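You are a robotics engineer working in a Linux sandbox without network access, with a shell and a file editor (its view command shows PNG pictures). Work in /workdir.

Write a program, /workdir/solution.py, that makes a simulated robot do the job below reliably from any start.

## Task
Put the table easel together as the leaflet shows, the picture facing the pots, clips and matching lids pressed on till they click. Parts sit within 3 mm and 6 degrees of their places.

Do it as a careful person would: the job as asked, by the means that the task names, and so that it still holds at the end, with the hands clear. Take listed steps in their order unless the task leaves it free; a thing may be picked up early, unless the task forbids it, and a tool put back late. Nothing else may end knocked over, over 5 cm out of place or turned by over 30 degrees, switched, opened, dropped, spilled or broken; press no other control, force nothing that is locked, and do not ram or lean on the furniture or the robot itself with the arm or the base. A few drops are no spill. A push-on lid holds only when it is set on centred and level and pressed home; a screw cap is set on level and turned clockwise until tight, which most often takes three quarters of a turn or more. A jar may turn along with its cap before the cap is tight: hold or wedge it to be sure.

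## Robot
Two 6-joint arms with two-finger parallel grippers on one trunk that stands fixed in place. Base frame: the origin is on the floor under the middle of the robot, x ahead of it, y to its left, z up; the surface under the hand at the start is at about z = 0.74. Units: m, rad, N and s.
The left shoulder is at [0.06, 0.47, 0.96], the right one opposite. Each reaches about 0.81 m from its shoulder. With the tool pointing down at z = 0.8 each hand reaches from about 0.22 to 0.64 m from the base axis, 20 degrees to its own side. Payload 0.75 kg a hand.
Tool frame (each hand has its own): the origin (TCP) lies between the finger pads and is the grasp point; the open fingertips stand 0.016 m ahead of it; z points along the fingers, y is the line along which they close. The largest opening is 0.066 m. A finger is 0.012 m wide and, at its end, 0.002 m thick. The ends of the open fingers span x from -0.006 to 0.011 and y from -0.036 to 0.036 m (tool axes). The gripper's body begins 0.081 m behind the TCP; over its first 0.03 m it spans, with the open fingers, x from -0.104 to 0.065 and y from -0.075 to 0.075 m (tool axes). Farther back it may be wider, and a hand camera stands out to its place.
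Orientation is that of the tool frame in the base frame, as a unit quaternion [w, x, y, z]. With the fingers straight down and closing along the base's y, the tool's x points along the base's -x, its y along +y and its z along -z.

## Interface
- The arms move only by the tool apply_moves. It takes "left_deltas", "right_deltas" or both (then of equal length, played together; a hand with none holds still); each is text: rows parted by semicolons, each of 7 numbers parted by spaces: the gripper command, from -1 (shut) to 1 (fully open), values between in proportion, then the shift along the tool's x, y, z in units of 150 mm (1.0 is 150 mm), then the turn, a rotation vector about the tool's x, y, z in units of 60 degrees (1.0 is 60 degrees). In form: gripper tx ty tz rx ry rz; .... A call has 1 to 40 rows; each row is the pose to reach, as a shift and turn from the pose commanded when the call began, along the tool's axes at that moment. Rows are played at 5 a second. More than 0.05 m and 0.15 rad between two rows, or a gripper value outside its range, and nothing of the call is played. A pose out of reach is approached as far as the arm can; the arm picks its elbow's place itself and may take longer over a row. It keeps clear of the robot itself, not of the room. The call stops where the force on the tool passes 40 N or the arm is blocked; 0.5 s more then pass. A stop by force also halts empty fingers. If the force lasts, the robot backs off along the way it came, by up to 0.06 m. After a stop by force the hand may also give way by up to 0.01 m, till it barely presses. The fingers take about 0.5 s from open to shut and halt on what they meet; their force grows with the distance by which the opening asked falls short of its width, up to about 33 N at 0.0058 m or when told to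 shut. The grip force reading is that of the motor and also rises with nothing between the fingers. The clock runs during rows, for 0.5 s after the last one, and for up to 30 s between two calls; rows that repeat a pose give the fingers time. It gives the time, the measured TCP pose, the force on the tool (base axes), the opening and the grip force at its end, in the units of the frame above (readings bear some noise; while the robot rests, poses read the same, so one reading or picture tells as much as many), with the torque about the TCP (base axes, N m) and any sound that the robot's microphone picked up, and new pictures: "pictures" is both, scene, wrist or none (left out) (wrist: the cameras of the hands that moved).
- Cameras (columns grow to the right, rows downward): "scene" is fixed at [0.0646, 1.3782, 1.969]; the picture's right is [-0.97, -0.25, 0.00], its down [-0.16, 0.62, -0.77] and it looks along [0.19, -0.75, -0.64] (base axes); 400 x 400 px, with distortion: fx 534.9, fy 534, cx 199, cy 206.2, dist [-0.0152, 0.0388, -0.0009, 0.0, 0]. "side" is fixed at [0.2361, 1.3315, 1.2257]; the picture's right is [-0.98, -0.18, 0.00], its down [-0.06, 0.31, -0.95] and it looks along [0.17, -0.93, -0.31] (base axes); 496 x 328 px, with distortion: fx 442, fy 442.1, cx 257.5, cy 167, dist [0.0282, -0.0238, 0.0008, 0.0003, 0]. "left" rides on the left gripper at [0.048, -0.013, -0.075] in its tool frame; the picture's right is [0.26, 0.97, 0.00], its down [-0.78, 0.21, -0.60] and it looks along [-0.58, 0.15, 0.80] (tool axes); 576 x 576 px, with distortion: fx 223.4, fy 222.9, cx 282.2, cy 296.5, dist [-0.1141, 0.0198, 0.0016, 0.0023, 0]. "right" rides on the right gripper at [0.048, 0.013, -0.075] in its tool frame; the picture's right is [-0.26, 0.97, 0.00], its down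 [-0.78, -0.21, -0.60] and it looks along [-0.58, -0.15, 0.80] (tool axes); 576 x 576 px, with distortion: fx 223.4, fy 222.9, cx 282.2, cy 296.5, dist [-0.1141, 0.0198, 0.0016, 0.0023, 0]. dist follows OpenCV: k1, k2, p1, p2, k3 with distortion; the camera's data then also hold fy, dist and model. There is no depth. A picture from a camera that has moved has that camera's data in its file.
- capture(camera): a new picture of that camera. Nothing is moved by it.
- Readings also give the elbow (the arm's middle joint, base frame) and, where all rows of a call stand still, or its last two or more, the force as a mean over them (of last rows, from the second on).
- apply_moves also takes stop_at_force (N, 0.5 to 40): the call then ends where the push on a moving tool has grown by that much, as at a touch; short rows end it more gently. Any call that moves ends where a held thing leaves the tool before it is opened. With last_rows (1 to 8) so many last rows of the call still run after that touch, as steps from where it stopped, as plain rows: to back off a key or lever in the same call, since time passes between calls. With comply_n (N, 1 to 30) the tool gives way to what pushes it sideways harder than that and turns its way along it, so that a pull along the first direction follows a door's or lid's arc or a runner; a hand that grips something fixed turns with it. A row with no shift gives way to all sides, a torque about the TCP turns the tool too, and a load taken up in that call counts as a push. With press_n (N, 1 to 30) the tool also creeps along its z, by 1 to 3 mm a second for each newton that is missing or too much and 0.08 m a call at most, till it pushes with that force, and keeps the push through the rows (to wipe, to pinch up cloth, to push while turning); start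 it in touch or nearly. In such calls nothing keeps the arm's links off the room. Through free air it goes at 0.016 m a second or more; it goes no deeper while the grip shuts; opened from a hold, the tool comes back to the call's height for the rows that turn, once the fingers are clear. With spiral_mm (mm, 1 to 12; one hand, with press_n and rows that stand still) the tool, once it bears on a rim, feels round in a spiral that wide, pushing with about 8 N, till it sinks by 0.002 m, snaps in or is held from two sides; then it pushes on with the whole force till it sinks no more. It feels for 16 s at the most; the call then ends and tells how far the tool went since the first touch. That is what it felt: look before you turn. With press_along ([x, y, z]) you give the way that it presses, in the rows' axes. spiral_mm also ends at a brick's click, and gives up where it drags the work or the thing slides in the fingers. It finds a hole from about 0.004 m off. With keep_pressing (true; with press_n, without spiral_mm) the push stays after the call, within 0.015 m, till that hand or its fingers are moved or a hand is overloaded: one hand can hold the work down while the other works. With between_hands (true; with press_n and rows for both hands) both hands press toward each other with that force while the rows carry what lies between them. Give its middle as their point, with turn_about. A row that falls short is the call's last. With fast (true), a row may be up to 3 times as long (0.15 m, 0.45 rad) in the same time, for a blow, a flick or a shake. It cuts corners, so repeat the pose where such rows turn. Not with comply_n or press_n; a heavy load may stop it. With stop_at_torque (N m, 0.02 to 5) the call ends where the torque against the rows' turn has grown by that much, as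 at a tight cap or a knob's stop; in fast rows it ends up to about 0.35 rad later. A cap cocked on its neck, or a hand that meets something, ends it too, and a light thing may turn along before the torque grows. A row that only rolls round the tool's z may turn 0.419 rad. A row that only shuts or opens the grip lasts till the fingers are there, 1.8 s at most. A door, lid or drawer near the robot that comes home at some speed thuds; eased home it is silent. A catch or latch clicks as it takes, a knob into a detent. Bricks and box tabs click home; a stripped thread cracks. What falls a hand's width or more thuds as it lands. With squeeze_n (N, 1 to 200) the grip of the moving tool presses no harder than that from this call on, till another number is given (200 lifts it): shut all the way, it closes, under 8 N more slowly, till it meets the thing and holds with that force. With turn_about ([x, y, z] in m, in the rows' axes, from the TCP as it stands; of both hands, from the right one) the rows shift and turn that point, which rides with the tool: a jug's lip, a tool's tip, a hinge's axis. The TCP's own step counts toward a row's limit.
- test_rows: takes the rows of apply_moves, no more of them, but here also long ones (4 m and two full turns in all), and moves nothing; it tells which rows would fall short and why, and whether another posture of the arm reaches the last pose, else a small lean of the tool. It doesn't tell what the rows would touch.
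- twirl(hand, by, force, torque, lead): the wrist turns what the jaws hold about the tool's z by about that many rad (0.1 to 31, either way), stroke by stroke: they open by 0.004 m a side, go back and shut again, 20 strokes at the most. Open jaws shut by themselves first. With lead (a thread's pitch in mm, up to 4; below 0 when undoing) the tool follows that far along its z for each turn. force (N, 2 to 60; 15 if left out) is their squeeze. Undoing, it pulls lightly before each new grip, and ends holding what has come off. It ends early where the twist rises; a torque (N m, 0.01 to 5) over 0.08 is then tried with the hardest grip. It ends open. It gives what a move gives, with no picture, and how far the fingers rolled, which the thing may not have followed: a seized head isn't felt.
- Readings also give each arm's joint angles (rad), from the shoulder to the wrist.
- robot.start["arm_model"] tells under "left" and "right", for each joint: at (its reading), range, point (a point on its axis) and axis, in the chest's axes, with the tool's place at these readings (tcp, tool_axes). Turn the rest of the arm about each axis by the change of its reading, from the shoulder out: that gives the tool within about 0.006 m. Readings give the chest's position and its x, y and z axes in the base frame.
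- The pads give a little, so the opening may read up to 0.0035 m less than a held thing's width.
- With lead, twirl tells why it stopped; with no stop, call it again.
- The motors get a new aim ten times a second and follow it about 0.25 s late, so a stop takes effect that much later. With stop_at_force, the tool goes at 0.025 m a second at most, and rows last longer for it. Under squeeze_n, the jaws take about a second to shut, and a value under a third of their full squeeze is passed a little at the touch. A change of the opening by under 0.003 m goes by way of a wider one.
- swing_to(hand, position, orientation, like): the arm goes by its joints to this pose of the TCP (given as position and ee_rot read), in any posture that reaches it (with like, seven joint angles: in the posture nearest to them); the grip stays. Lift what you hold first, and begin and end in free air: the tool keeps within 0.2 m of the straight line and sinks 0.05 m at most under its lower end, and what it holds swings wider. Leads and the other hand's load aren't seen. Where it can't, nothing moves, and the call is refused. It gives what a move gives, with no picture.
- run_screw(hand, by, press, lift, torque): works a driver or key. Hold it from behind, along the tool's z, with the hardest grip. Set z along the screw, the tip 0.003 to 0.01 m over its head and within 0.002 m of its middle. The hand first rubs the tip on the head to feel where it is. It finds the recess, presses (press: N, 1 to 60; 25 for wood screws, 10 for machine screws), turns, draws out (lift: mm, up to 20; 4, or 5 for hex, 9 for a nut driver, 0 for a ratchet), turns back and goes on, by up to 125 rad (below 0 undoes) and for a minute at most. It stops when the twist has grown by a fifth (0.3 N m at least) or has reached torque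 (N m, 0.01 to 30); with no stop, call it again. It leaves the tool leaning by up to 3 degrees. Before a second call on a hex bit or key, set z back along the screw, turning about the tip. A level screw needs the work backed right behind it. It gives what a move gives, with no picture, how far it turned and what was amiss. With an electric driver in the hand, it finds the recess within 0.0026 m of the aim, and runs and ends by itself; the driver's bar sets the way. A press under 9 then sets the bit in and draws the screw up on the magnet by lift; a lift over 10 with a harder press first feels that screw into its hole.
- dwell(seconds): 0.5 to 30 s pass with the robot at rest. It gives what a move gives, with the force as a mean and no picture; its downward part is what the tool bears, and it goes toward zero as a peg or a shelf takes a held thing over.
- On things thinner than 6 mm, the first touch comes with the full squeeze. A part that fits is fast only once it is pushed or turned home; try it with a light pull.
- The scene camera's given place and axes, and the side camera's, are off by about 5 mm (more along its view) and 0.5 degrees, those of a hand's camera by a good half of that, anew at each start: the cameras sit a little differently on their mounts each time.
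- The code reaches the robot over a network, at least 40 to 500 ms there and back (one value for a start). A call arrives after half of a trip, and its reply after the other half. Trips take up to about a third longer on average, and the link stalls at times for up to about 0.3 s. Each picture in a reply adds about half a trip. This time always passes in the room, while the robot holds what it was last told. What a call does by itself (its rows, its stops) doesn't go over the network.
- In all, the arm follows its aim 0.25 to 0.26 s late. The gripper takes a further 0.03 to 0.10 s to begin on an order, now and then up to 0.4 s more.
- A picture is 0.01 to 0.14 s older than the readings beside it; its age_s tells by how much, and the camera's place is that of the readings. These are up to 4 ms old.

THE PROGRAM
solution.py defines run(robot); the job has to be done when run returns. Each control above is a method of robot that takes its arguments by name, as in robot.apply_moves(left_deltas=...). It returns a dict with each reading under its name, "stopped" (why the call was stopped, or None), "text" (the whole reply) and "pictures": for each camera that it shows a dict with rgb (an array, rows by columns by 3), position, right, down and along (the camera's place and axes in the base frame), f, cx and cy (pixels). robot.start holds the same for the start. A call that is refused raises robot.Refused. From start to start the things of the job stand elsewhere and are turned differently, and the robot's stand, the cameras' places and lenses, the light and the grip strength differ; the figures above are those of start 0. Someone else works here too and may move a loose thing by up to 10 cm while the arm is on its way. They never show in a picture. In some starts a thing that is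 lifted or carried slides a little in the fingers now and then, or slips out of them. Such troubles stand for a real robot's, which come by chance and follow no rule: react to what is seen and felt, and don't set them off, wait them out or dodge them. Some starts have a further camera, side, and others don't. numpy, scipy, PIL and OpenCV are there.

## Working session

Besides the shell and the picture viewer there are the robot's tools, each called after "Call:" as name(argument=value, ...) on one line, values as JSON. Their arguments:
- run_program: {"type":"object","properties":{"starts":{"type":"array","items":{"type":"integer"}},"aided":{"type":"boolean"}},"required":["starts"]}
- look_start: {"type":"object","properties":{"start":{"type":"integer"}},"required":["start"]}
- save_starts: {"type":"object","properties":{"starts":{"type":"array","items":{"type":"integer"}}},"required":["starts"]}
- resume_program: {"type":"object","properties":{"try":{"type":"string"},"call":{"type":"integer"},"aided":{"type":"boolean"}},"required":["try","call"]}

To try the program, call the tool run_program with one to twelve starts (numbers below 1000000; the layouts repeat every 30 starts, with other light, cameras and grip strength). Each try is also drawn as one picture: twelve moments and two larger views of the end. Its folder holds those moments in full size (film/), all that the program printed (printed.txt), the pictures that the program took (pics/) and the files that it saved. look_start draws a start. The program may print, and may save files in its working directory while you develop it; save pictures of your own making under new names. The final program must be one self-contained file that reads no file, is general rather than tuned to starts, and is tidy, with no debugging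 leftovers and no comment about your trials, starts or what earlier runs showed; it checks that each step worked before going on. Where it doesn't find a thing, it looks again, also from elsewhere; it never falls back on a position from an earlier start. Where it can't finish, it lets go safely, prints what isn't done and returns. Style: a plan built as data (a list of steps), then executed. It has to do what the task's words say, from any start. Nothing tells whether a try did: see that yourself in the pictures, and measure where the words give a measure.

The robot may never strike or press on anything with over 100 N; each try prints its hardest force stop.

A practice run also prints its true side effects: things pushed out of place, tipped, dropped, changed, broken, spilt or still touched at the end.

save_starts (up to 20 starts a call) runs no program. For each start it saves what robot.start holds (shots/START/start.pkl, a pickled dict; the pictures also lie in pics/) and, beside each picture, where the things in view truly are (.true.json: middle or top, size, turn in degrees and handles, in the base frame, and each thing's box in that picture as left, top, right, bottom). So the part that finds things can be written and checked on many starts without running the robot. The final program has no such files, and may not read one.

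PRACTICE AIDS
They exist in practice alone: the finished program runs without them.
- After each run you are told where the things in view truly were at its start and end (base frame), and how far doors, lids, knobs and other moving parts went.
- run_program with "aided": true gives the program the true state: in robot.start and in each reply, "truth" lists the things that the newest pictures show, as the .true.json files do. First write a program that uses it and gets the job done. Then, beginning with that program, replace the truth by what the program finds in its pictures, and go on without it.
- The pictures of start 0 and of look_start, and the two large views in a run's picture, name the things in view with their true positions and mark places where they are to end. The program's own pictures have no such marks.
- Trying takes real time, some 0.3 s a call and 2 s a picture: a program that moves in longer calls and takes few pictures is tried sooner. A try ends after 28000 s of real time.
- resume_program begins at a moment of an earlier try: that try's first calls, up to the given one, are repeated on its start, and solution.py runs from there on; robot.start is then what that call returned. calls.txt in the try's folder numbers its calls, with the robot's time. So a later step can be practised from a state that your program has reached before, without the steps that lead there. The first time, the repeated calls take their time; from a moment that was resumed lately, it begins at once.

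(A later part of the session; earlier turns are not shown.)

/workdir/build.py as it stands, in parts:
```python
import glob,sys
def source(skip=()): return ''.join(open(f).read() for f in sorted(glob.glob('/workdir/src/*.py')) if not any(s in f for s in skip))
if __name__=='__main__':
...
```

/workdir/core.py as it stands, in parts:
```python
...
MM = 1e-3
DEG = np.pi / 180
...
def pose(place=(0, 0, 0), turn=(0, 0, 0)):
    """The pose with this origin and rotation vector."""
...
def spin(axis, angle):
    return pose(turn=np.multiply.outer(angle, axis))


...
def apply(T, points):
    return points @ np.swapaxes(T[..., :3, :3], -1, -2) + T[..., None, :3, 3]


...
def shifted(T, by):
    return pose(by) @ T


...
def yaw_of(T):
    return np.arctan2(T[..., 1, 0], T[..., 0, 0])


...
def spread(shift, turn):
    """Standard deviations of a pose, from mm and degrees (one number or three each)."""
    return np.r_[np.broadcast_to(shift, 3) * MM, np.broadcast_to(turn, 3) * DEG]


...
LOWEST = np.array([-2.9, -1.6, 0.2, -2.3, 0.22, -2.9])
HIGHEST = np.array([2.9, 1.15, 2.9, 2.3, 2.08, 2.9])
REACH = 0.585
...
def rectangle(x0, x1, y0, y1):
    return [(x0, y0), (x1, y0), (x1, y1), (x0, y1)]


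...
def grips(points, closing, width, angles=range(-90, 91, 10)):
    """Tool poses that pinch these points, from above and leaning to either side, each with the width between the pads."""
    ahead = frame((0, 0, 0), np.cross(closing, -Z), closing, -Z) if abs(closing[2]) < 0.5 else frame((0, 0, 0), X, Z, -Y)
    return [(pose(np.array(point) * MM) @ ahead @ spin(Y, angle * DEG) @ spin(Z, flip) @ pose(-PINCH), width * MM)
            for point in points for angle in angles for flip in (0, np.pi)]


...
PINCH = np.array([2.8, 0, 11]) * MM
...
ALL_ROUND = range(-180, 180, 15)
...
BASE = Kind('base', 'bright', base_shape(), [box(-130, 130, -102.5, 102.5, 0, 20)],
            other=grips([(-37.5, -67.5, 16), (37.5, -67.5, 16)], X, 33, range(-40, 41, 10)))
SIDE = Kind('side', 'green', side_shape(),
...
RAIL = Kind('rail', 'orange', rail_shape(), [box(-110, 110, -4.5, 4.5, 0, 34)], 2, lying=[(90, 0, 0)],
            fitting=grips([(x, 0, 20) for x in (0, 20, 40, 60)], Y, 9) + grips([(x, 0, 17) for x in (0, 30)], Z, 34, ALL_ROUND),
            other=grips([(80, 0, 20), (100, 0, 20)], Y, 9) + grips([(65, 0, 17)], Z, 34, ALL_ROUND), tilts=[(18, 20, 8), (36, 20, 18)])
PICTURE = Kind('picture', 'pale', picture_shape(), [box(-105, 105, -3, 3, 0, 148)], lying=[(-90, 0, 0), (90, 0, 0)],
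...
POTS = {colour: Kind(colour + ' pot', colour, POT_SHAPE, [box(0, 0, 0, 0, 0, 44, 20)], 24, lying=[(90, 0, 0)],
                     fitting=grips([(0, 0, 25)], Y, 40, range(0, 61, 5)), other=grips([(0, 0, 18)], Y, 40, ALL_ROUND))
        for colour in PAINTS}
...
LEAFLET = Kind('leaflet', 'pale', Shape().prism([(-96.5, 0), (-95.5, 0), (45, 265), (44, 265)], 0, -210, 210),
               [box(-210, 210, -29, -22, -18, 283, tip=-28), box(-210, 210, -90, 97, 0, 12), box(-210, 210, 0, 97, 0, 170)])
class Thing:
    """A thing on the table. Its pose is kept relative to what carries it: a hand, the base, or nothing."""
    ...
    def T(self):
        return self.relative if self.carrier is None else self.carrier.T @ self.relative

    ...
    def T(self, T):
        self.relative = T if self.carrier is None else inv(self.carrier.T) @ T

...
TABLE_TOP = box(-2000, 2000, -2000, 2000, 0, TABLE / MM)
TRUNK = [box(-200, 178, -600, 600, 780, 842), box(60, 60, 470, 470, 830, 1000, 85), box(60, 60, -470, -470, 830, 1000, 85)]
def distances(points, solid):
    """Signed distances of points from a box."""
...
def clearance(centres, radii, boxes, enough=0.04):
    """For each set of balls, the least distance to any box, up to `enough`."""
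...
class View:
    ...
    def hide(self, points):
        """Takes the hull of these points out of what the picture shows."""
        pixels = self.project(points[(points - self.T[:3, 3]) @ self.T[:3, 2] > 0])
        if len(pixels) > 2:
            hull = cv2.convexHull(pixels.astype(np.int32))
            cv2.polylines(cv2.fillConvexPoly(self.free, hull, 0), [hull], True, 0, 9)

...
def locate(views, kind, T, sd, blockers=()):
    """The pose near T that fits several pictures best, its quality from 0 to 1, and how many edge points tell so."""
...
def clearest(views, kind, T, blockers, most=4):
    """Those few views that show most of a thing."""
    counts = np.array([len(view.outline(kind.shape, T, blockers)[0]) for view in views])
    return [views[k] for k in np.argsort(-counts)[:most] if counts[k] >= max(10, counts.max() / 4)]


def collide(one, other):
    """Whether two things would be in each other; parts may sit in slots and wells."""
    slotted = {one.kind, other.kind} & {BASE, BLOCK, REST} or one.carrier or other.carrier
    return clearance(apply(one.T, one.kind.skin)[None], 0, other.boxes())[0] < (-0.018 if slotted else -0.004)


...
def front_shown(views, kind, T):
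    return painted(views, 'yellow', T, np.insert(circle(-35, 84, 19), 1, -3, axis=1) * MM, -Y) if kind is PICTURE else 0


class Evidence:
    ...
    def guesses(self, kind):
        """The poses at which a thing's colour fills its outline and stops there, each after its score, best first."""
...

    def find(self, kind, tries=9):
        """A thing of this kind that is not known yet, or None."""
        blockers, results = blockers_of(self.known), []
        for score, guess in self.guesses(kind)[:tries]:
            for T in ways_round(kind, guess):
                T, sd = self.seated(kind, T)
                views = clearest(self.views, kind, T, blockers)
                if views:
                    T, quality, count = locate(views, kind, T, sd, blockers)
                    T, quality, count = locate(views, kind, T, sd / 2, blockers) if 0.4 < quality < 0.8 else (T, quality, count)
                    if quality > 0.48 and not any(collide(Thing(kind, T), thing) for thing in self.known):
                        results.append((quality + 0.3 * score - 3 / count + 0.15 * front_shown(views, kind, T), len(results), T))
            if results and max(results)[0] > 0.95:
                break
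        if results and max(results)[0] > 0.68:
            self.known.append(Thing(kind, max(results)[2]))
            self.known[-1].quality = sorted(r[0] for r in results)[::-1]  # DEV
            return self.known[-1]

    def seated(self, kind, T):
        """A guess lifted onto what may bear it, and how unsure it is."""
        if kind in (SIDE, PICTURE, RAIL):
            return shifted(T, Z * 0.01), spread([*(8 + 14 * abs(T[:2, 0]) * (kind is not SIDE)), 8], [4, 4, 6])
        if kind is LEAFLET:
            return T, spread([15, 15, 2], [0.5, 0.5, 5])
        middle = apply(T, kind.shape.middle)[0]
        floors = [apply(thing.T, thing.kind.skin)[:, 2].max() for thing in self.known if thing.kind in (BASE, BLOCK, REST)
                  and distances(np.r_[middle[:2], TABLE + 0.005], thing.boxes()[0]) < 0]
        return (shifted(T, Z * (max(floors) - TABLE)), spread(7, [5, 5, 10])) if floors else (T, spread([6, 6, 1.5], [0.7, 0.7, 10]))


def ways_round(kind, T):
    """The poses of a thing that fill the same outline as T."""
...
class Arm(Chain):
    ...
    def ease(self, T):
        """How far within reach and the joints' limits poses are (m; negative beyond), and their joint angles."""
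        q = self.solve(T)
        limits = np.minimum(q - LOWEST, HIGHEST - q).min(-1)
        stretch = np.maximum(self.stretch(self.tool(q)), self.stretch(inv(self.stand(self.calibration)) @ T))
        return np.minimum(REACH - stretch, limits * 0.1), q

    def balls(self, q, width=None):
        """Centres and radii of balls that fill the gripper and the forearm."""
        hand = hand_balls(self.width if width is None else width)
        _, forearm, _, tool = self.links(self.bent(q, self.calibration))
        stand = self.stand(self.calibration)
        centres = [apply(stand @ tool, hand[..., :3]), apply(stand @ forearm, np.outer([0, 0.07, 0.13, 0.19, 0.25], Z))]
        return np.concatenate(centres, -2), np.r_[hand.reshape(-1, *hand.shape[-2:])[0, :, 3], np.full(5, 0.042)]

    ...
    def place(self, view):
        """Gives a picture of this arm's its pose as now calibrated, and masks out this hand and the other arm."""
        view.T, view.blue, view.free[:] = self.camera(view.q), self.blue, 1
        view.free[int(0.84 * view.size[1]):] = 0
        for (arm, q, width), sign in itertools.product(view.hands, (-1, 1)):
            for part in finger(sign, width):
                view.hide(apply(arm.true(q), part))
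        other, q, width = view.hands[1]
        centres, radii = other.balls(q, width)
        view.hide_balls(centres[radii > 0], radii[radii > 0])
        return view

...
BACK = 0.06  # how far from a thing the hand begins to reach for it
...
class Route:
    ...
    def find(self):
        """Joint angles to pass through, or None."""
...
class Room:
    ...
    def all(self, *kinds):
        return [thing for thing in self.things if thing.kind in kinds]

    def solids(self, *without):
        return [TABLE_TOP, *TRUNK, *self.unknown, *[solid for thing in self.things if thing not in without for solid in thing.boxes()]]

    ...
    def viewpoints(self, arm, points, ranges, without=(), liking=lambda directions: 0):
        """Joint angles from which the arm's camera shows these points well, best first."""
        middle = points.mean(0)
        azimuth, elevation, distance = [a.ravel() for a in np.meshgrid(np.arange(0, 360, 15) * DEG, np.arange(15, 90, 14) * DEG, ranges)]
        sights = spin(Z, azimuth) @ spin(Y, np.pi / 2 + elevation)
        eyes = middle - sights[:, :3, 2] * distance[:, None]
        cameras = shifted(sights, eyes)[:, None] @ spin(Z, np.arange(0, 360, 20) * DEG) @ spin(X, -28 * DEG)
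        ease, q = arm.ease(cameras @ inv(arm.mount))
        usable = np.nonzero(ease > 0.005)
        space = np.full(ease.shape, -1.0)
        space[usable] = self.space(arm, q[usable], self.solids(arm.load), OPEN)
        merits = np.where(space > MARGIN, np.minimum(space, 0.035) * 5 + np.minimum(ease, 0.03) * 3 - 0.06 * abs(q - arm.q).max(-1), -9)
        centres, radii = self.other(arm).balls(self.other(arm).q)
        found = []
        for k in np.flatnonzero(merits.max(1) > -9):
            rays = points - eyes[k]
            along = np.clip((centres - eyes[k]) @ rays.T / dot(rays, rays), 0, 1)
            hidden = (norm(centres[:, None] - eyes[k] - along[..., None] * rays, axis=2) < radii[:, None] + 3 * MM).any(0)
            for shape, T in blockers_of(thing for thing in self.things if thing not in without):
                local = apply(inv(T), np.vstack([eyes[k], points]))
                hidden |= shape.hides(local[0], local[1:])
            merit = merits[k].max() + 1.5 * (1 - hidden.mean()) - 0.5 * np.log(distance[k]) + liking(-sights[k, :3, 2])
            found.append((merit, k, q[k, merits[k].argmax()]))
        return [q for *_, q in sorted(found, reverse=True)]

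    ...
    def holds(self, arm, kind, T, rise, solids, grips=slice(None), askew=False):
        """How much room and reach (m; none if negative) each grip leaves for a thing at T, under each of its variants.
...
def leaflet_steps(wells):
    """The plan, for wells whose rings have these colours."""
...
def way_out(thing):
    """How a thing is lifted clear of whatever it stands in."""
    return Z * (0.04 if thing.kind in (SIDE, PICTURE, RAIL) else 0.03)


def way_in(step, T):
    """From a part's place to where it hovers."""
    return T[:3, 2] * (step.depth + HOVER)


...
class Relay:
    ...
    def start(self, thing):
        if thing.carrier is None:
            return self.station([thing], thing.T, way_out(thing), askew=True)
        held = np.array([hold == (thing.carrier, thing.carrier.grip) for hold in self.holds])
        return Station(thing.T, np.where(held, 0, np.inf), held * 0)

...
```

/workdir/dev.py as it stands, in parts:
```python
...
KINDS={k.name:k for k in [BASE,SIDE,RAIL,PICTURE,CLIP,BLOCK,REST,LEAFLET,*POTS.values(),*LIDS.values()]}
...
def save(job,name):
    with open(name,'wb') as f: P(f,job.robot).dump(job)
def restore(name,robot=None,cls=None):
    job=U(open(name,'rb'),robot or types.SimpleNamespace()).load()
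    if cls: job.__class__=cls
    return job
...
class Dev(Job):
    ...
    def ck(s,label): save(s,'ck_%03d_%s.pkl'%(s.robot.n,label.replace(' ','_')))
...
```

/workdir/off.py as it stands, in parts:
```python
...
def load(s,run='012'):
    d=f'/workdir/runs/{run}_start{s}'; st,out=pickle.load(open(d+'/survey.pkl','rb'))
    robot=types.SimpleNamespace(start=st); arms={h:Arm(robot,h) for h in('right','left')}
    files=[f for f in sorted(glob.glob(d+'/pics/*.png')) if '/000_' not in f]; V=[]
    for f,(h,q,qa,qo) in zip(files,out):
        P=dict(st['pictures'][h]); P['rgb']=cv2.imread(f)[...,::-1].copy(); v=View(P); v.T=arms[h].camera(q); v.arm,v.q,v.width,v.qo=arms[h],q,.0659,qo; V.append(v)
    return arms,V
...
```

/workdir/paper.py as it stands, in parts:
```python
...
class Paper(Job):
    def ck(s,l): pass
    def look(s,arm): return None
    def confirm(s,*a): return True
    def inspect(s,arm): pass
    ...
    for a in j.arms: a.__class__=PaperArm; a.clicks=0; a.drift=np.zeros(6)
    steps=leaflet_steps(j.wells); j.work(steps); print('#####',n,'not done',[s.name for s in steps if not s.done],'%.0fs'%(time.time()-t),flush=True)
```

View /workdir/runs/030_start9/o_162.jpg

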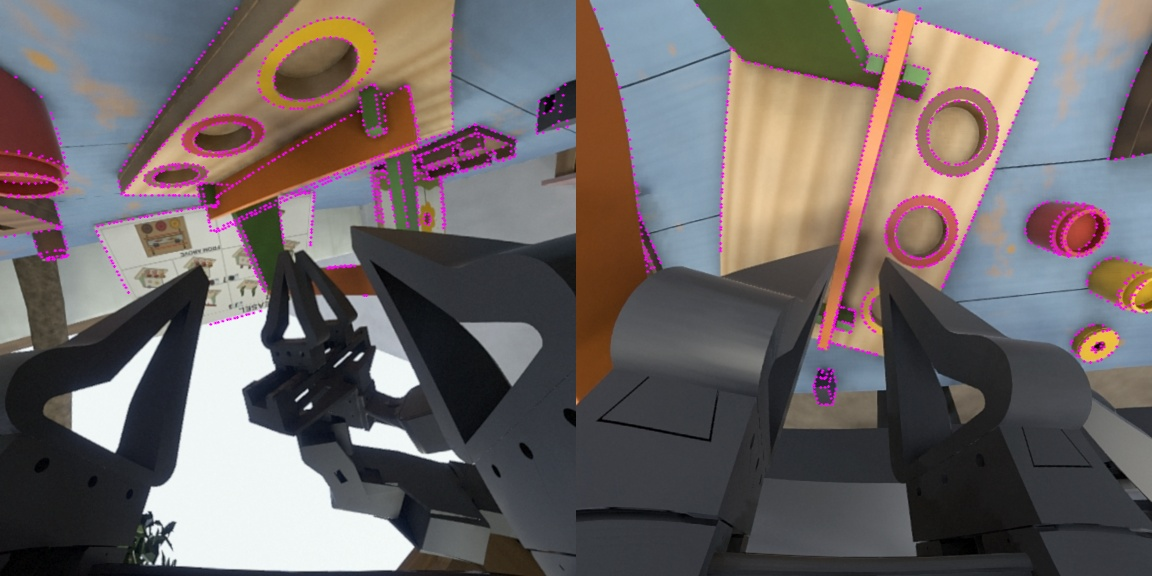

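View /workdir/runs/030_start5/o_271.jpg

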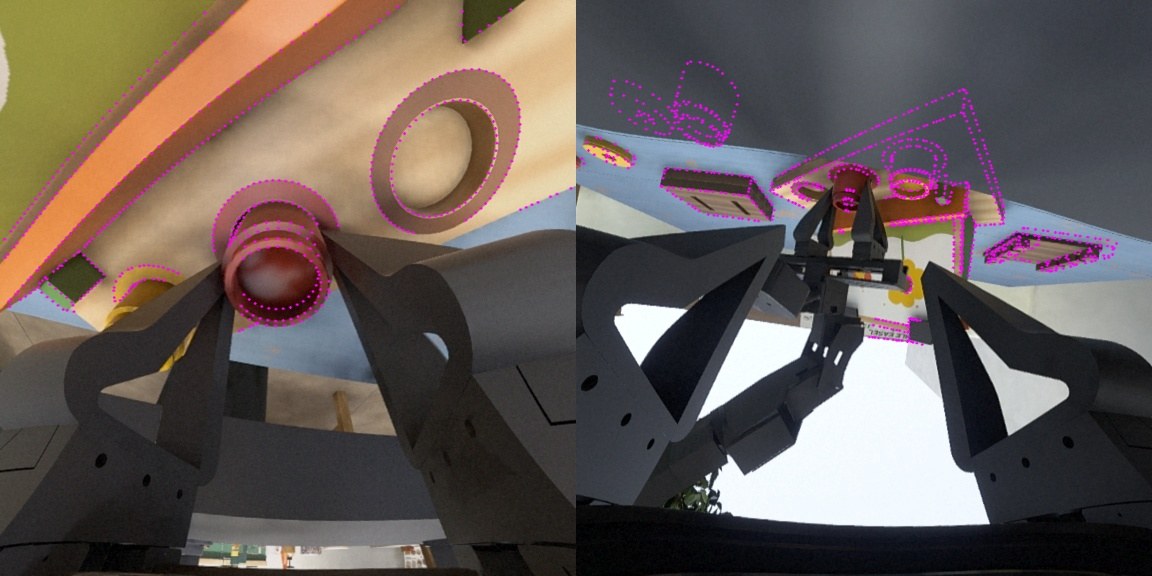

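```bash
cd /workdir && export OMP_NUM_THREADS=1 && python3 - <<'EOF'
from dev import *
import glob
for f in ['ck_034_survey','ck_275_trouble','ck_343_trouble','ck_403_trouble']:
    j=restore(glob.glob('runs/030_start5/'+f+'*')[0])
    print(f)
    for t in j.things: print('  %-14s'%t.kind.name, apply(t.T,t.kind.shape.middle)[0].round(3), 'z',t.T[:3,2].round(2), 'on',getattr(getattr(t.carrier,'kind',None),'name',None) or getattr(t.carrier,'name',None)) if t.carrier is None or f=='ck_403_trouble' else 0
EOF
```

```text
ck_034_survey
  base           [0.374 0.071 0.75 ] z [-0. -0.  1.] on None
  leaflet        [0.751 0.089 0.875] z [0.02 0.   1.  ] on None
  side           [ 0.444 -0.205  0.834] z [0. 0. 1.] on None
  side           [ 0.445 -0.275  0.834] z [0. 0. 1.] on None
  slotted block  [ 0.456 -0.24   0.755] z [-0.  0.  1.] on None
  picture        [0.518 0.365 0.828] z [ 0. -0.  1.] on None
  rail           [0.618 0.153 0.757] z [-0.01  0.    1.  ] on None
  rail           [0.36  0.382 0.758] z [-0.   -0.01  1.  ] on None
  slotted rest   [0.442 0.346 0.753] z [ 0. -0.  1.] on None
  yellow pot     [0.557 0.054 0.762] z [-0. -0.  1.] on None
  red pot        [ 0.313 -0.131  0.761] z [0. 0. 1.] on None
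  brown pot      [ 0.246 -0.148  0.761] z [ 0. -0.  1.] on None
  yellow lid     [ 0.364 -0.36   0.747] z [-0.  0.  1.] on None
  red lid        [ 0.394 -0.473  0.747] z [ 0. -0.  1.] on None
  brown lid      [ 0.276 -0.231  0.747] z [-0. -0.  1.] on None
  clip           [0.3   0.275 0.755] z [-0. -0.  1.] on None
  clip           [0.266 0.408 0.755] z [ 0. -0.  1.] on None
ck_275_trouble
  base           [0.374 0.026 0.75 ] z [-0.  0.  1.] on None
  leaflet        [0.751 0.089 0.875] z [0.02 0.   1.  ] on None
  slotted block  [ 0.456 -0.24   0.755] z [-0.  0.  1.] on None
  slotted rest   [0.442 0.346 0.753] z [ 0. -0.  1.] on None
  brown pot      [ 0.246 -0.148  0.761] z [ 0. -0.  1.] on None
  yellow lid     [ 0.364 -0.36   0.747] z [-0.  0.  1.] on None
  red lid        [ 0.394 -0.473  0.747] z [ 0. -0.  1.] on None
  brown lid      [ 0.276 -0.231  0.747] z [-0. -0.  1.] on None
ck_343_trouble
  base           [0.374 0.026 0.75 ] z [-0.  0.  1.] on None
  leaflet        [0.752 0.088 0.876] z [ 0.03 -0.    1.  ] on None
  slotted block  [ 0.455 -0.241  0.755] z [-0. -0.  1.] on None
  brown lid      [ 0.276 -0.231  0.747] z [-0. -0.  1.] on None
  slotted rest   [0.467 0.351 0.753] z [-0. -0.  1.] on None
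  red lid        [ 0.394 -0.478  0.746] z [ 0.  0. -1.] on None
ck_403_trouble
  base           [0.373 0.025 0.75 ] z [0. 0. 1.] on None
  leaflet        [0.752 0.088 0.876] z [ 0.04 -0.    1.  ] on None
  side           [0.33  0.109 0.824] z [-0. -0.  1.] on base
  side           [ 0.458 -0.018  0.824] z [-0. -0.  1.] on base
  slotted block  [ 0.455 -0.24   0.755] z [-0. -0.  1.] on None
  picture        [0.385 0.036 0.857] z [0.21 0.21 0.95] on base
  rail           [0.364 0.016 0.779] z [-0. -0.  1.] on base
  rail           [0.415 0.068 0.896] z [-0. -0.  1.] on base
  yellow pot     [0.273 0.03  0.768] z [0.02 0.01 1.  ] on base
  red pot        [ 0.327 -0.022  0.768] z [-0.01 -0.    1.  ] on base
  brown pot      [ 0.379 -0.075  0.767] z [-0.01 -0.    1.  ] on base
  brown lid      [ 0.276 -0.231  0.747] z [-0.   -0.01  1.  ] on None
  clip           [0.356 0.093 0.922] z [0.2  0.2  0.96] on base
  clip           [0.442 0.008 0.922] z [0.21 0.2  0.96] on base
  slotted rest   [0.467 0.352 0.753] z [ 0. -0.  1.] on None
  red lid        [ 0.394 -0.474  0.746] z [-0.    0.01 -1.  ] on None
  yellow lid     [0.272 0.03  0.79 ] z [-0.01  0.    1.  ] on base
```

```bash
cd /workdir && export OMP_NUM_THREADS=1 && cat an2.py; for n in 10 16 18 23 26; do grep -h -A60 "===== $n\$" o1.txt o2.txt | grep -v '^    left \[' | awk '/no hand|finds no/{c++} c<2' | cut -c1-130 | tail -7; echo; done; python3 - <<'EOF'
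from dev import *
for n in (2,10,16,18,23,26):
    j=restore(f'scenes/{n}.pkl')
    print(n,'; '.join('%s %s %d%s'%(t.kind.name,apply(t.T,t.kind.shape.middle)[0,:2].round(2),yaw_of(t.T)/DEG,' flat' if t.T[2,2]<.5 else '') for t in j.things))
EOF
```

```text
from dev import *
import sys,glob
j=restore(glob.glob('runs/'+sys.argv[1]+'*')[0],cls=Job); st=fresh_steps(j)[int(sys.argv[2])]; k=st.kind; T=j.base.T@st.entry
np.set_printoptions(linewidth=220,suppress=True)
P=apply(k.grips,PINCH[None])[:,0]; lean=np.arctan2(k.grips[:,0,2]+k.grips[:,1,2],-k.grips[:,2,2])/DEG
def show(m):
    out={}
    for s,g in zip(*np.nonzero(m>0)): out.setdefault((int(s) if not k.round else 0,tuple((P[g]/MM).round().astype(int).tolist()),round(k.widths[g]*1e3),g%2),{}).setdefault(int(round(lean[g])),round(m[s,g]*1e3))
    for key,v in out.items(): print('      ',key[0],key[1],key[2],'flip',key[3],' '.join('%d:%d'%x for x in sorted(v.items())))
if len(sys.argv)>3:
  for th in [t for t in j.all(k) if t.carrier is None]:
    for a in j.arms:
        print(a.name,'take',th.T[:3,3].round(2),round(yaw_of(th.T)/DEG)); show(j.holds(a,k,th.T,way_out(th),j.solids(th),askew=True))
for a in j.arms: print(a.name,'give'); show(j.holds(a,k,T,way_in(st,T),j.solids()))
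  leg clip [0.41 0.38 0.74] left [ 0.  0. 20.] lean 0 variant 0 [0.42 0.05 0.91] True None
yellow pot
  leg yellow pot [ 0.34 -0.24  0.74] right [ 0.  0. 25.] lean 0 variant 3 [ 0.29 -0.06  0.75] True None
red pot
no hand can bring the red pot there
  base [0.36 0.02] 6 -> [0.36 0.02] 6 []
red pot

  leg side [ 0.52 -0.27  0.76] right [ 0. 13. 50.] lean 30 variant 0 [0.46 0.01 0.75] True None
top rail
  leg rail [0.33 0.33 0.74] left [ 0.  0. 20.] lean 0 variant 0 [0.41 0.1  0.88] True None
lower rail
no hand can bring the rail there
  base [0.37 0.05] -39 -> [0.37 0.05] -39 []
lower rail

  leg side [ 0.36 -0.08  1.14] left [  0.  14. 100.] lean 30 variant 0 [0.53 0.06 0.75] True None
top rail
  leg rail [0.37 0.19 0.74] left [60.  0. 20.] lean 30 variant 1 [ 0.51 -0.03  0.88] True None
lower rail
no hand can bring the rail there
  base [ 0.57 -0.02] 97 -> [ 0.57 -0.02] 97 []
lower rail

  leg clip [0.31 0.3  0.74] left [ 0.  0. 20.] lean 10 variant 0 [0.45 0.07 0.91] True None
yellow pot
  leg yellow pot [ 0.7  -0.22  0.74] right [ 0.  0. 25.] lean 40 variant 17 [0.28 0.07 0.75] True None
red pot
no hand can bring the red pot there
  base [0.38 0.08] -37 -> [0.38 0.08] -37 []
red pot

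  leg side [ 0.53 -0.43  0.76] right [ 0. 13. 75.] lean 0 variant 0 [ 0.33 -0.18  0.75] True None
top rail
  leg rail [0.5  0.23 0.75] left [40.  0. 20.] lean 60 variant 1 [ 0.38 -0.1   0.88] True None
lower rail
no hand can bring the rail there
  base [ 0.33 -0.08] -103 -> [ 0.33 -0.08] -103 []
lower rail

2 clip [0.36 0.15] 84; clip [0.38 0.04] 141; brown pot [ 0.71 -0.28] 2; brown lid [ 0.39 -0.34] 55; base [ 0.6  -0.04] -101; side [ 0.57 -0.28] -72; side [ 0.59 -0.34] -72; rail [0.47 0.34] 92; rail [0.55 0.15] 19 flat; picture [0.67 0.29] -76; red pot [ 0.46 -0.26] -170; red lid [ 0.4  -0.45] 76; slotted block [ 0.59 -0.3 ] -72; yellow pot [ 0.46 -0.4 ] 88; yellow lid [ 0.43 -0.1 ] -104; slotted rest [0.62 0.28] -76; leaflet [0.86 0.03] -93
10 clip [0.36 0.47] 5; clip [0.41 0.38] 127; brown pot [ 0.48 -0.32] -81; brown lid [ 0.35 -0.16] 89; base [0.52 0.08] 176; side [ 0.58 -0.18] -87; side [ 0.58 -0.25] -87; rail [0.3  0.24] -89; rail [0.63 0.31] -121; picture [0.58 0.36] -104; red pot [ 0.69 -0.08] -3; red lid [ 0.46 -0.22] 15; slotted rest [0.53 0.38] -104; yellow pot [ 0.34 -0.24] -146; yellow lid [ 0.44 -0.15] -119; slotted block [ 0.59 -0.21] -87; leaflet [ 0.81 -0.  ] -89
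16 clip [0.39 0.36] 43; clip [0.63 0.29] 15; brown pot [ 0.6  -0.16] -18; brown lid [ 0.28 -0.19] 166; base [ 0.45 -0.07] -89; side [ 0.5  -0.34] -111; side [ 0.52 -0.27] -111; rail [0.31 0.12] -98; rail [0.66 0.13] -105; picture [0.57 0.28] -88; red pot [ 0.37 -0.34] 116; red lid [ 0.36 -0.25] 119; slotted block [ 0.52 -0.31] -111; slotted rest [0.52 0.27] -88; yellow pot [ 0.4  -0.48] -160; yellow lid [ 0.6  -0.44] -128; leaflet [ 0.8 -0. ] -89
18 clip [ 0.37 -0.01] -66; clip [0.45 0.16] 15; brown pot [ 0.42 -0.44] -162; brown lid [ 0.72 -0.46] -85; base [ 0.57 -0.02] 97; side [ 0.65 -0.3 ] -96; side [ 0.66 -0.23] -96; rail [0.34 0.23] -92; rail [0.37 0.19] 89; picture [0.69 0.28] -59; red pot [ 0.37 -0.07] 12; red lid [ 0.46 -0.26] -82; slotted block [ 0.66 -0.26] -96; slotted rest [0.65 0.26] -59; yellow pot [ 0.36 -0.33] 80; yellow lid [ 0.34 -0.46] 62; leaflet [ 0.85 -0.02] -91
23 clip [0.26 0.28] 5; clip [0.31 0.3 ] 66; brown pot [ 0.32 -0.08] 94; brown lid [ 0.28 -0.42] 9; base [0.42 0.1 ] 173; side [ 0.49 -0.29] -89; side [ 0.49 -0.22] -89; rail [0.26 0.45] -109; rail [0.62 0.3 ] 91; picture [0.49 0.38] -66; red pot [0.61 0.05] -5; red lid [ 0.45 -0.11] -114; slotted block [ 0.5  -0.26] -89; slotted rest [0.44 0.36] -66; yellow pot [ 0.7  -0.22] -51; yellow lid [ 0.59 -0.08] -105; leaflet [ 0.82 -0.  ] -89
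26 clip [0.29 0.09] 92; clip [0.35 0.19] 119; brown pot [ 0.6  -0.25] 98; brown lid [ 0.44 -0.55] 23; base [ 0.43 -0.08] -92; side [ 0.52 -0.36] -83; side [ 0.53 -0.43] -83; rail [0.4  0.32] -94 flat; rail [0.5  0.23] -92; picture [0.55 0.23] -92; red pot [ 0.34 -0.26] 91; red lid [ 0.36 -0.37] -6; slotted block [ 0.54 -0.39] -83; slotted rest [0.5  0.23] -92; yellow pot [ 0.27 -0.18] 92; yellow lid [ 0.37 -0.46] 28; leaflet [ 0.77 -0.07] -97
```

```bash
cd /workdir && export OMP_NUM_THREADS=1 && mkdir -p stuck && python3 - <<'EOF'
s=open('paper.py').read()
s=s.replace("    def ck(s,l): pass\n","    def ck(s,l):\n        if l=='trouble' and not hasattr(s,'saved'): s.saved=1; c=copy.copy(s); s.__class__=Job; [setattr(a,'__class__',Arm) for a in s.arms]; save(s,'stuck/%s.pkl'%n.replace('/','_')); s.__class__=Paper; [setattr(a,'__class__',PaperArm) for a in s.arms]\n")
s=s.replace("steps=leaflet_steps(j.wells); j.work","steps=j.steps=leaflet_steps(j.wells); j.work")
open('paper.py','w').write(s)
EOF
cat > why.py <<'EOF'
from dev import *
import sys,glob
j=restore(glob.glob(sys.argv[1]+'*')[0],cls=Job); st=[s for s in j.steps if not s.done][0]; k=KINDS[sys.argv[2]] if len(sys.argv)>2 else st.kind; T=j.base.T@st.entry
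P=apply(k.grips,PINCH[None])[:,0]; lean=np.arccos(-k.grips[:,2,2].clip(-1,1))/DEG
def show(m,label):
    out={}
    for s,g in zip(*np.nonzero(m>0)): out.setdefault((tuple((P[g]/MM).round().astype(int).tolist()),round(k.widths[g]*1e3),bool(k.fitting[g])),{}).setdefault(int(round(lean[g])),[]).append(m[s,g])
    print('  ',label,'none' if not out else '')
    for key,v in out.items(): print('      ',key,' '.join('%d:%.0f'%(a,max(b)*1e3) for a,b in sorted(v.items())))
print('step',st.name)
for th in [t for t in j.all(k) if t.carrier is None]:
    for a in j.arms:
        m=j.holds(a,k,th.T,way_out(th),j.solids(th),askew=True); show(m,'%s take %s'%(a.name,th.T[:3,3].round(2)))
        if (m<=0).all():
            show(j.holds(a,k,th.T,way_out(th),[TABLE_TOP],askew=True),'  ...with only the table')
            print('       blocked by',[o.kind.name for o in j.things if o is not th and (j.holds(a,k,th.T,way_out(th),j.solids(th,o),askew=True)>0).any()])
if k is st.kind:
  for a in j.arms: show(j.holds(a,k,T,way_in(st,T),j.solids(),k.fitting),a.name+' give')
EOF
(python3 paper.py 10 16 2 >/dev/null & python3 paper.py 23 26 18 > /dev/null; wait); for n in 10 23 16 2; do echo == $n; python3 why.py stuck/$n.pkl; done
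```

```text
== 10
step red pot
   right take [ 0.69 -0.08  0.74] none
     ...with only the table none
       blocked by []
   left take [ 0.69 -0.08  0.74] none
     ...with only the table none
       blocked by []
   right give 
       ((0, 0, 25), 40, True) 0:5 5:5 10:4 15:4 20:4 25:3 30:3 35:3 40:3 45:3 50:3 55:3 60:3
   left give 
       ((0, 0, 25), 40, True) 10:4 20:3 25:3 30:2 35:0
== 23
step red pot
   right take [0.61 0.05 0.74] none
     ...with only the table none
       blocked by []
   left take [0.61 0.05 0.74] none
     ...with only the table 
       ((0, 0, 18), 40, False) 45:5 60:5
       ((0, 0, 25), 40, True) 35:3 40:6 45:6 50:6 55:5 60:6
       blocked by ['side']
   right give 
       ((0, 0, 25), 40, True) 0:5 5:5 10:4 15:4 20:4 25:3 30:3 35:3 40:3 45:3 50:3 55:3 60:2
   left give 
       ((0, 0, 25), 40, True) 0:5 5:5 10:4 15:4 20:4 25:3 30:3 35:3 40:3 45:3 50:1
== 16
step lower rail
   right take [0.66 0.13 0.74] none
     ...with only the table none
       blocked by []
   left take [0.66 0.13 0.74] none
     ...with only the table 
       ((0, 0, 20), 9, True) 0:2 10:2 20:1 30:1
       ((20, 0, 20), 9, True) 0:2 10:2 20:1 30:1
       ((40, 0, 20), 9, True) 0:2 10:2 20:1 30:1
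       ((60, 0, 20), 9, True) 0:2 10:2 20:1 30:1
       ((80, 0, 20), 9, False) 0:2 10:2 20:1 30:1
       ((100, 0, 20), 9, False) 0:2 10:2 20:1 30:1
       blocked by ['picture']
   right give 
       ((0, 0, 20), 9, True) 0:5 10:4 20:4
       ((20, 0, 20), 9, True) 0:5 10:4 20:4 30:5
       ((40, 0, 20), 9, True) 0:5 10:4 20:4 30:5 40:5
       ((60, 0, 20), 9, True) 0:5 10:4 20:4 30:5 40:5
   left give 
       ((0, 0, 20), 9, True) 0:5 10:4 20:4
       ((20, 0, 20), 9, True) 0:5 10:4 20:4 30:5
       ((40, 0, 20), 9, True) 0:5 10:4 20:4 30:5 40:5
       ((60, 0, 20), 9, True) 0:5 10:4 20:4 30:5 40:5
== 2
step lower rail
   right take [0.54 0.17 0.74] none
     ...with only the table none
       blocked by []
   left take [0.54 0.17 0.74] none
     ...with only the table none
       blocked by []
   right give 
       ((0, 0, 20), 9, True) 0:5 10:4 20:4
       ((20, 0, 20), 9, True) 0:5 10:4 20:4 30:5
       ((40, 0, 20), 9, True) 0:5 10:4 20:4 30:5 40:5
       ((60, 0, 20), 9, True) 0:5 10:4 20:4 30:5 40:5
   left give none
```

```bash
cd /workdir && export OMP_NUM_THREADS=1 && cat > t1.py <<'EOF'
from dev import *
np.set_printoptions(linewidth=200,suppress=True,precision=3)
j=restore('stuck/10.pkl',cls=Job); th=j.all(POTS['red'])[0]; a=j.arms[0]; print(th.T[:3,3], a.calibration[:6]/DEG,a.calibration[12:15])
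for lean in range(45,95,5):
    G=np.array([T for T,_ in grips([(0,0,25)],Y,40,[lean])])
    tools=(pose(th.T[:3,3])@spin(Z,np.arange(0,360,3)*DEG))[:,None]@G
    e,q=a.ease(np.array([tools,tools@pose(-Z*BACK),shifted(tools,Z*.03)])); m=e.min(0); i=np.unravel_index(m.argmax(),m.shape)
    c,r=a.balls(q[0][i][None],.052)
    print(lean,i,e[(slice(None),*i)],q[0][i],q[1][i],'n>0',(m>0).sum(),'table',clearance(c,r,[TABLE_TOP]),'trunk',clearance(c,r,TRUNK))
EOF
python3 t1.py
```

```text
[ 0.689 -0.083  0.74 ] [0. 0. 0. 0. 0. 0.] [0. 0. 0.]
45 (np.int64(72), np.int64(0)) [-0.008  0.005 -0.005] [0.532 1.229 0.655 0.148 0.479 2.942] [0.524 0.941 1.094 0.227 0.332 2.853] n>0 0 table [0.018] trunk [0.04]
50 (np.int64(73), np.int64(0)) [-0.004 -0.001  0.002] [0.515 1.192 0.779 0.402 0.328 2.652] [0.501 0.925 1.192 0.717 0.21  2.319] n>0 0 table [0.009] trunk [0.04]
55 (np.int64(74), np.int64(0)) [-0.003 -0.001  0.004] [0.496 1.181 0.857 0.898 0.248 2.122] [0.474 0.929 1.261 1.532 0.212 1.46 ] n>0 0 table [-0.005] trunk [0.04]
60 (np.int64(74), np.int64(1)) [-0.003  0.004 -0.001] [ 0.493  1.177  0.907  1.46   0.208 -1.58 ] [ 0.469  0.935  1.311  2.099  0.265 -2.249] n>0 0 table [0.017] trunk [0.04]
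65 (np.int64(75), np.int64(1)) [-0.004  0.004  0.003] [ 0.472  1.194  0.934  1.904  0.3   -2.055] [ 0.439  0.965  1.336  2.26   0.41  -2.454] n>0 0 table [0.007] trunk [0.04]
70 (np.int64(76), np.int64(1)) [-0.007 -0.     0.   ] [ 0.451  1.224  0.933  2.078  0.418 -2.255] [ 0.408  1.008  1.335  2.302  0.554 -2.538] n>0 0 table [-0.003] trunk [0.04]
75 (np.int64(65), np.int64(1)) [-0.01  -0.011 -0.002] [ 0.658  1.252  0.942 -2.265  0.506  2.439] [ 0.703  1.05   1.342 -2.414  0.669  2.654] n>0 0 table [-0.013] trunk [0.04]
80 (np.int64(77), np.int64(1)) [-0.016 -0.009 -0.007] [ 0.426  1.306  0.895  2.28   0.62  -2.469] [ 0.372  1.115  1.298  2.391  0.796 -2.662] n>0 0 table [-0.022] trunk [0.04]
85 (np.int64(77), np.int64(1)) [-0.02  -0.016 -0.011] [ 0.423  1.352  0.866  2.376  0.704 -2.554] [ 0.369  1.173  1.27   2.455  0.899 -2.72 ] n>0 0 table [-0.032] trunk [0.04]
90 (np.int64(77), np.int64(1)) [-0.026 -0.02  -0.016] [ 0.423  1.408  0.814  2.447  0.782 -2.608] [ 0.368  1.239  1.224  2.504  0.996 -2.759] n>0 0 table [-0.041] trunk [0.04]
```

```bash
cd /workdir && python3 - <<'EOF'
import pickle
s=pickle.load(open('shots/0/start.pkl','rb'))
m=s['arm_model']['right']
print(m.keys() if isinstance(m,dict) else m)
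for k,v in m.items():
    if isinstance(v,list) and isinstance(v[0],dict):
        for j in v: print(j)
    else: print(k,v)
EOF
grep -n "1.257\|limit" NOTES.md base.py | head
```

```text
dict_keys(['at', 'range', 'point', 'axis', 'slides', 'tcp', 'tool_axes'])
at [1.06552, 0.38275, 0.0, 0.97494, 0.00017, 1.79612, 1.06308]
range [[-3.05433, 3.05433], [-1.81514, 1.22173], [0.0, 0.0], [0.03491, 3.10669], [-3.05433, 3.05433], [-1.8326, 2.19911], [-3.05433, 3.05433]]
point [[0.06, -0.47, -0.0481], [0.06, -0.47, 0.0], [0.06, -0.47, 0.0], [0.141, -0.3236, 0.256], [0.2356, -0.1526, 0.2983], [0.2829, -0.067, 0.3195], [0.2823, -0.0682, 0.2147]]
axis [[0.0, 0.0, 1.0], [-0.875, 0.4841, 0.0], [0.0, 0.0, 0.0], [-0.875, 0.4841, 0.0], [0.4732, 0.8552, 0.2115], [-0.875, 0.4841, 0.0002], [-0.0061, -0.0107, -0.9999]]
slides [False, False, False, False, False, False, False]
tcp [0.2818, -0.0692, 0.1197]
tool_axes [[-1.0, -0.0017, 0.0053], [-0.0017, 0.9999, -0.0107], [-0.0053, -0.0107, -0.9999]]
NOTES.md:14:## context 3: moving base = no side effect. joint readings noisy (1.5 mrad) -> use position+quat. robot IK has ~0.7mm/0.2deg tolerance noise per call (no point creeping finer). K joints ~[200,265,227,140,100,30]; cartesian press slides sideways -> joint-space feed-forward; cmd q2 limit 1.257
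```

```bash
cd /workdir && for k in 1 25; do grep -A2 'leg rail\|leg picture' runs/030_start$k/printed.txt | grep -v '^--' | cut -c1-130; echo; done; grep 'truly\|true' -il runs/030_start1/*.txt; cat runs/030_start1/calls.txt | head -3
```

```text
  leg rail [0.47 0.43 0.75] left [ 0.  0. 20.] lean 10 variant 0 [0.48 0.14 0.88] True None
  #113 confirm rail True [ -0.6  -1.3  -0.7 |  1.3   2.9  -0.1]
  #115 confirm rail True [  0.9   0.0   0.0 | -0.4  -2.8   0.0]
  leg rail [0.52 0.43 0.75] left [ 0.  0. 20.] lean 0 variant 5 [0.45 0.08 0.76] True None
  #138 confirm rail True [ -0.3  -0.3   0.8 |  0.8  -0.3   0.4]
  #140 confirm rail True [  0.2   0.4  -0.4 | -0.7   0.1  -0.2]
  leg picture [0.57 0.43 0.75] left [  0.   0. 132.] lean 10 variant 0 [0.45 0.09 0.78] True None
  #164 confirm picture True [  3.5  -2.5   2.4 |  0.7  -3.0  -1.4]
  #166 confirm picture True [  4.4  -1.1  -0.4 | -0.3  -2.1  -0.0]

  leg rail [0.24 0.12 0.74] left [20.  0. 20.] lean 0 variant 1 [0.45 0.09 0.88] True None
  #97 confirm rail True [ -0.9  -0.4  -1.6 |  2.4   3.0  -0.2]
  #99 confirm rail True [ -1.6   1.0  -0.3 |  0.7   3.8   0.0]
  leg rail [0.52 0.36 0.75] left [ 0.  0. 20.] lean 10 variant 2 [0.42 0.03 0.76] True None
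  #123 confirm rail True [  1.5   3.0  -0.6 |  0.3   0.3   0.1]
  #125 confirm rail True [ -0.3  -0.3   0.2 |  0.1  -0.0   0.0]
  leg picture [0.57 0.35 0.75] left [  0.   0. 132.] lean 10 variant 0 [0.42 0.04 0.78] True None
  #149 confirm picture False [  0.0   0.0   0.0 |  0.0   0.0   0.0]
the picture is not in its place
  leg picture [0.58 0.33 0.76] left [  0.   0. 132.] lean 40 variant 0 [0.42 0.04 0.78] True None
  #187 confirm picture True [  0.3  -1.1   1.0 | -0.3  -0.3  -0.1]
  #189 confirm picture True [  0.2   0.4   0.5 |  0.2  -0.2   0.0]

runs/030_start1/printed.txt
1 1.9 s swing_to
2 3.6 s swing_to
3 5.6 s apply_moves
```

```bash
cd /workdir && python3 - <<'EOF'
import cv2,numpy as np
a=[cv2.imread('/workdir/runs/030_start25/o_%d.jpg'%k) for k in (125,149,187)]
cv2.imwrite('/workdir/v/a.png',np.hstack(a))
EOF
sed -n 124,130p runs/030_start25/calls.txt
```

```text
124 244.7 s apply_moves
125 245.0 s capture
126 246.7 s apply_moves
127 248.2 s apply_moves
128 249.7 s apply_moves
129 255.1 s apply_moves
130 261.9 s apply_moves
```

View /workdir/v/a.png

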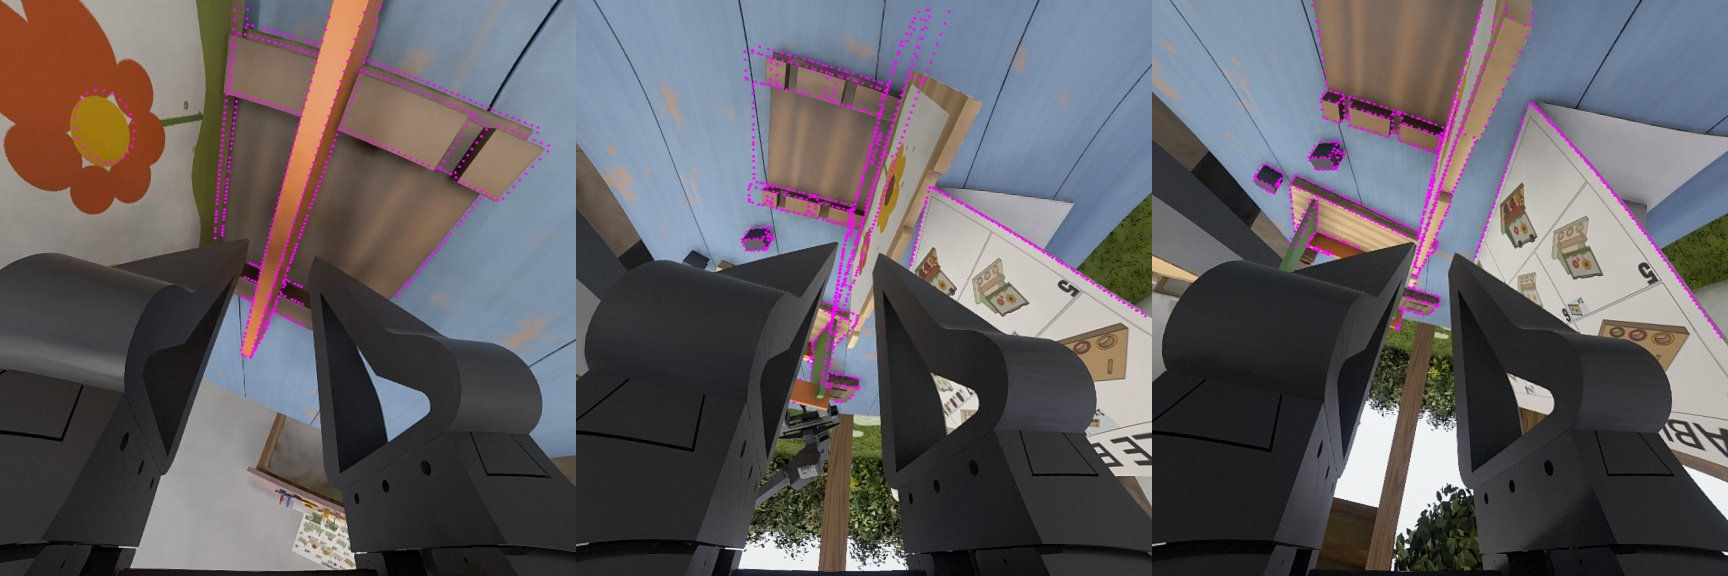

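```bash
cd /workdir && export OMP_NUM_THREADS=1 && cat > ed.py <<'EOF'
def rep(f,a,b,n=1):
    p='/workdir/src/'+f+'.py' if '.' not in f else '/workdir/'+f; s=open(p).read()
    assert s.count(a)>=1,(f,a)
    assert n==0 or s.count(a)==n,(f,a,s.count(a))
    open(p,'w').write(s.replace(a,b))
def between(f,a,b,new):
    p='/workdir/src/'+f+'.py'; s=open(p).read(); i=s.index(a); k=s.index(b,i+1) if b else len(s)
    open(p,'w').write(s[:i]+new+s[k:])
EOF
python3 - <<'EOF'
from ed import *
rep('b_kin','2.9, 1.15, 2.9','2.9, 1.215, 2.9')
rep('d_parts',"""other=grips([(-37.5, -67.5, 16), (37.5, -67.5, 16)], X, 33, range(-40, 41, 10)))""",
"""fitting=grips([(-37.5, -67.5, 16), (37.5, -67.5, 16)], X, 33, range(-40, 41, 10)),
            other=grips([(-116, 42, 16), (116, 42, 16)], X, 35, range(-40, 41, 10)))""")
rep('d_parts',"grips([(x, 0, 17) for x in (0, 30)], Z, 34, ALL_ROUND)","grips([(x, 2.5, 17) for x in (0, 30)], Z, 34, ALL_ROUND)")
rep('d_parts',"grips([(65, 0, 17)], Z, 34, ALL_ROUND)","grips([(65, 2.5, 17)], Z, 34, ALL_ROUND)")
rep('g_arm',"""        other, q, width = view.hands[1]
""","""        for x, y in itertools.product((0, 60, 120), range(-600, 600, 60)):
            view.hide(np.insert(rectangle(x, x + 60, y, y + 60), 2, 842, axis=1) * MM)
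        other, q, width = view.hands[1]
""")
rep('g_arm',"and masks out this hand and the other arm.","and masks out this hand, the trunk and the other arm.")
rep('h_room',"""            for shape, T in blockers_of(thing for thing in self.things if thing not in without):
""","""            hidden |= distances(eyes[k] + np.multiply.outer(np.linspace(0, 1, 20), rays), TRUNK[0]).min(0) < 0.012
            for shape, T in blockers_of(thing for thing in self.things if thing not in without):
""")
# finding
between('f_seek','    def find(self, kind','    def seated','''    def find(self, kind, riders=(), tries=9):
        """A thing of this kind that is not known yet, or None. Riders are things that stand on it."""
        results = []
        for score, guess in self.guesses(kind)[:tries]:
            for T in ways_round(kind, guess):
                T, sd = self.seated(kind, T)
                blockers = blockers_of(self.known) + [(rider.kind.shape, T @ rider.relative) for rider in riders]
                views = clearest(self.views, kind, T, blockers)
                if views:
                    T, quality, count = locate(views, kind, T, sd, blockers)
                    T, quality, count = locate(views, kind, T, sd / 2, blockers) if 0.4 < quality < 0.8 else (T, quality, count)
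                    if quality > 0.48 and not any(collide(Thing(kind, T), thing) for thing in self.known):
                        likely = 0.3 * score + 0.15 * front_shown(views, kind, T) - 0.08 * (T[2, 2] < -0.7)
                        results.append((quality - 3 / count + likely, len(results), T))
            if results and max(results)[0] > 0.95:
                break
        if results and max(results)[0] > 0.68:
            self.known.append(Thing(kind, max(results)[2]))
            self.known[-1].quality = sorted(r[0] for r in results)[::-1]  # DEV
            return self.known[-1]

''')
rep('f_seek',"""        if kind is LEAFLET:
            return T, spread([15, 15, 2], [0.5, 0.5, 5])""","""        if kind in (LEAFLET, BASE):
            return T, spread([15, 15, 2], [0.5, 0.5, 5])""")
EOF
sed -n 1,5p src/k_relay.py >/dev/null; python3 - <<'EOF'
import sys; sys.path.insert(0,'/workdir')
from dev import *
j=restore('runs/030_start25/ck_034_survey.pkl')
EOF
ls runs/030_start25 | grep 'trouble'; ls runs/030_start1 | grep trouble
```

```text
ck_150_trouble.pkl
ck_217_trouble.pkl
```

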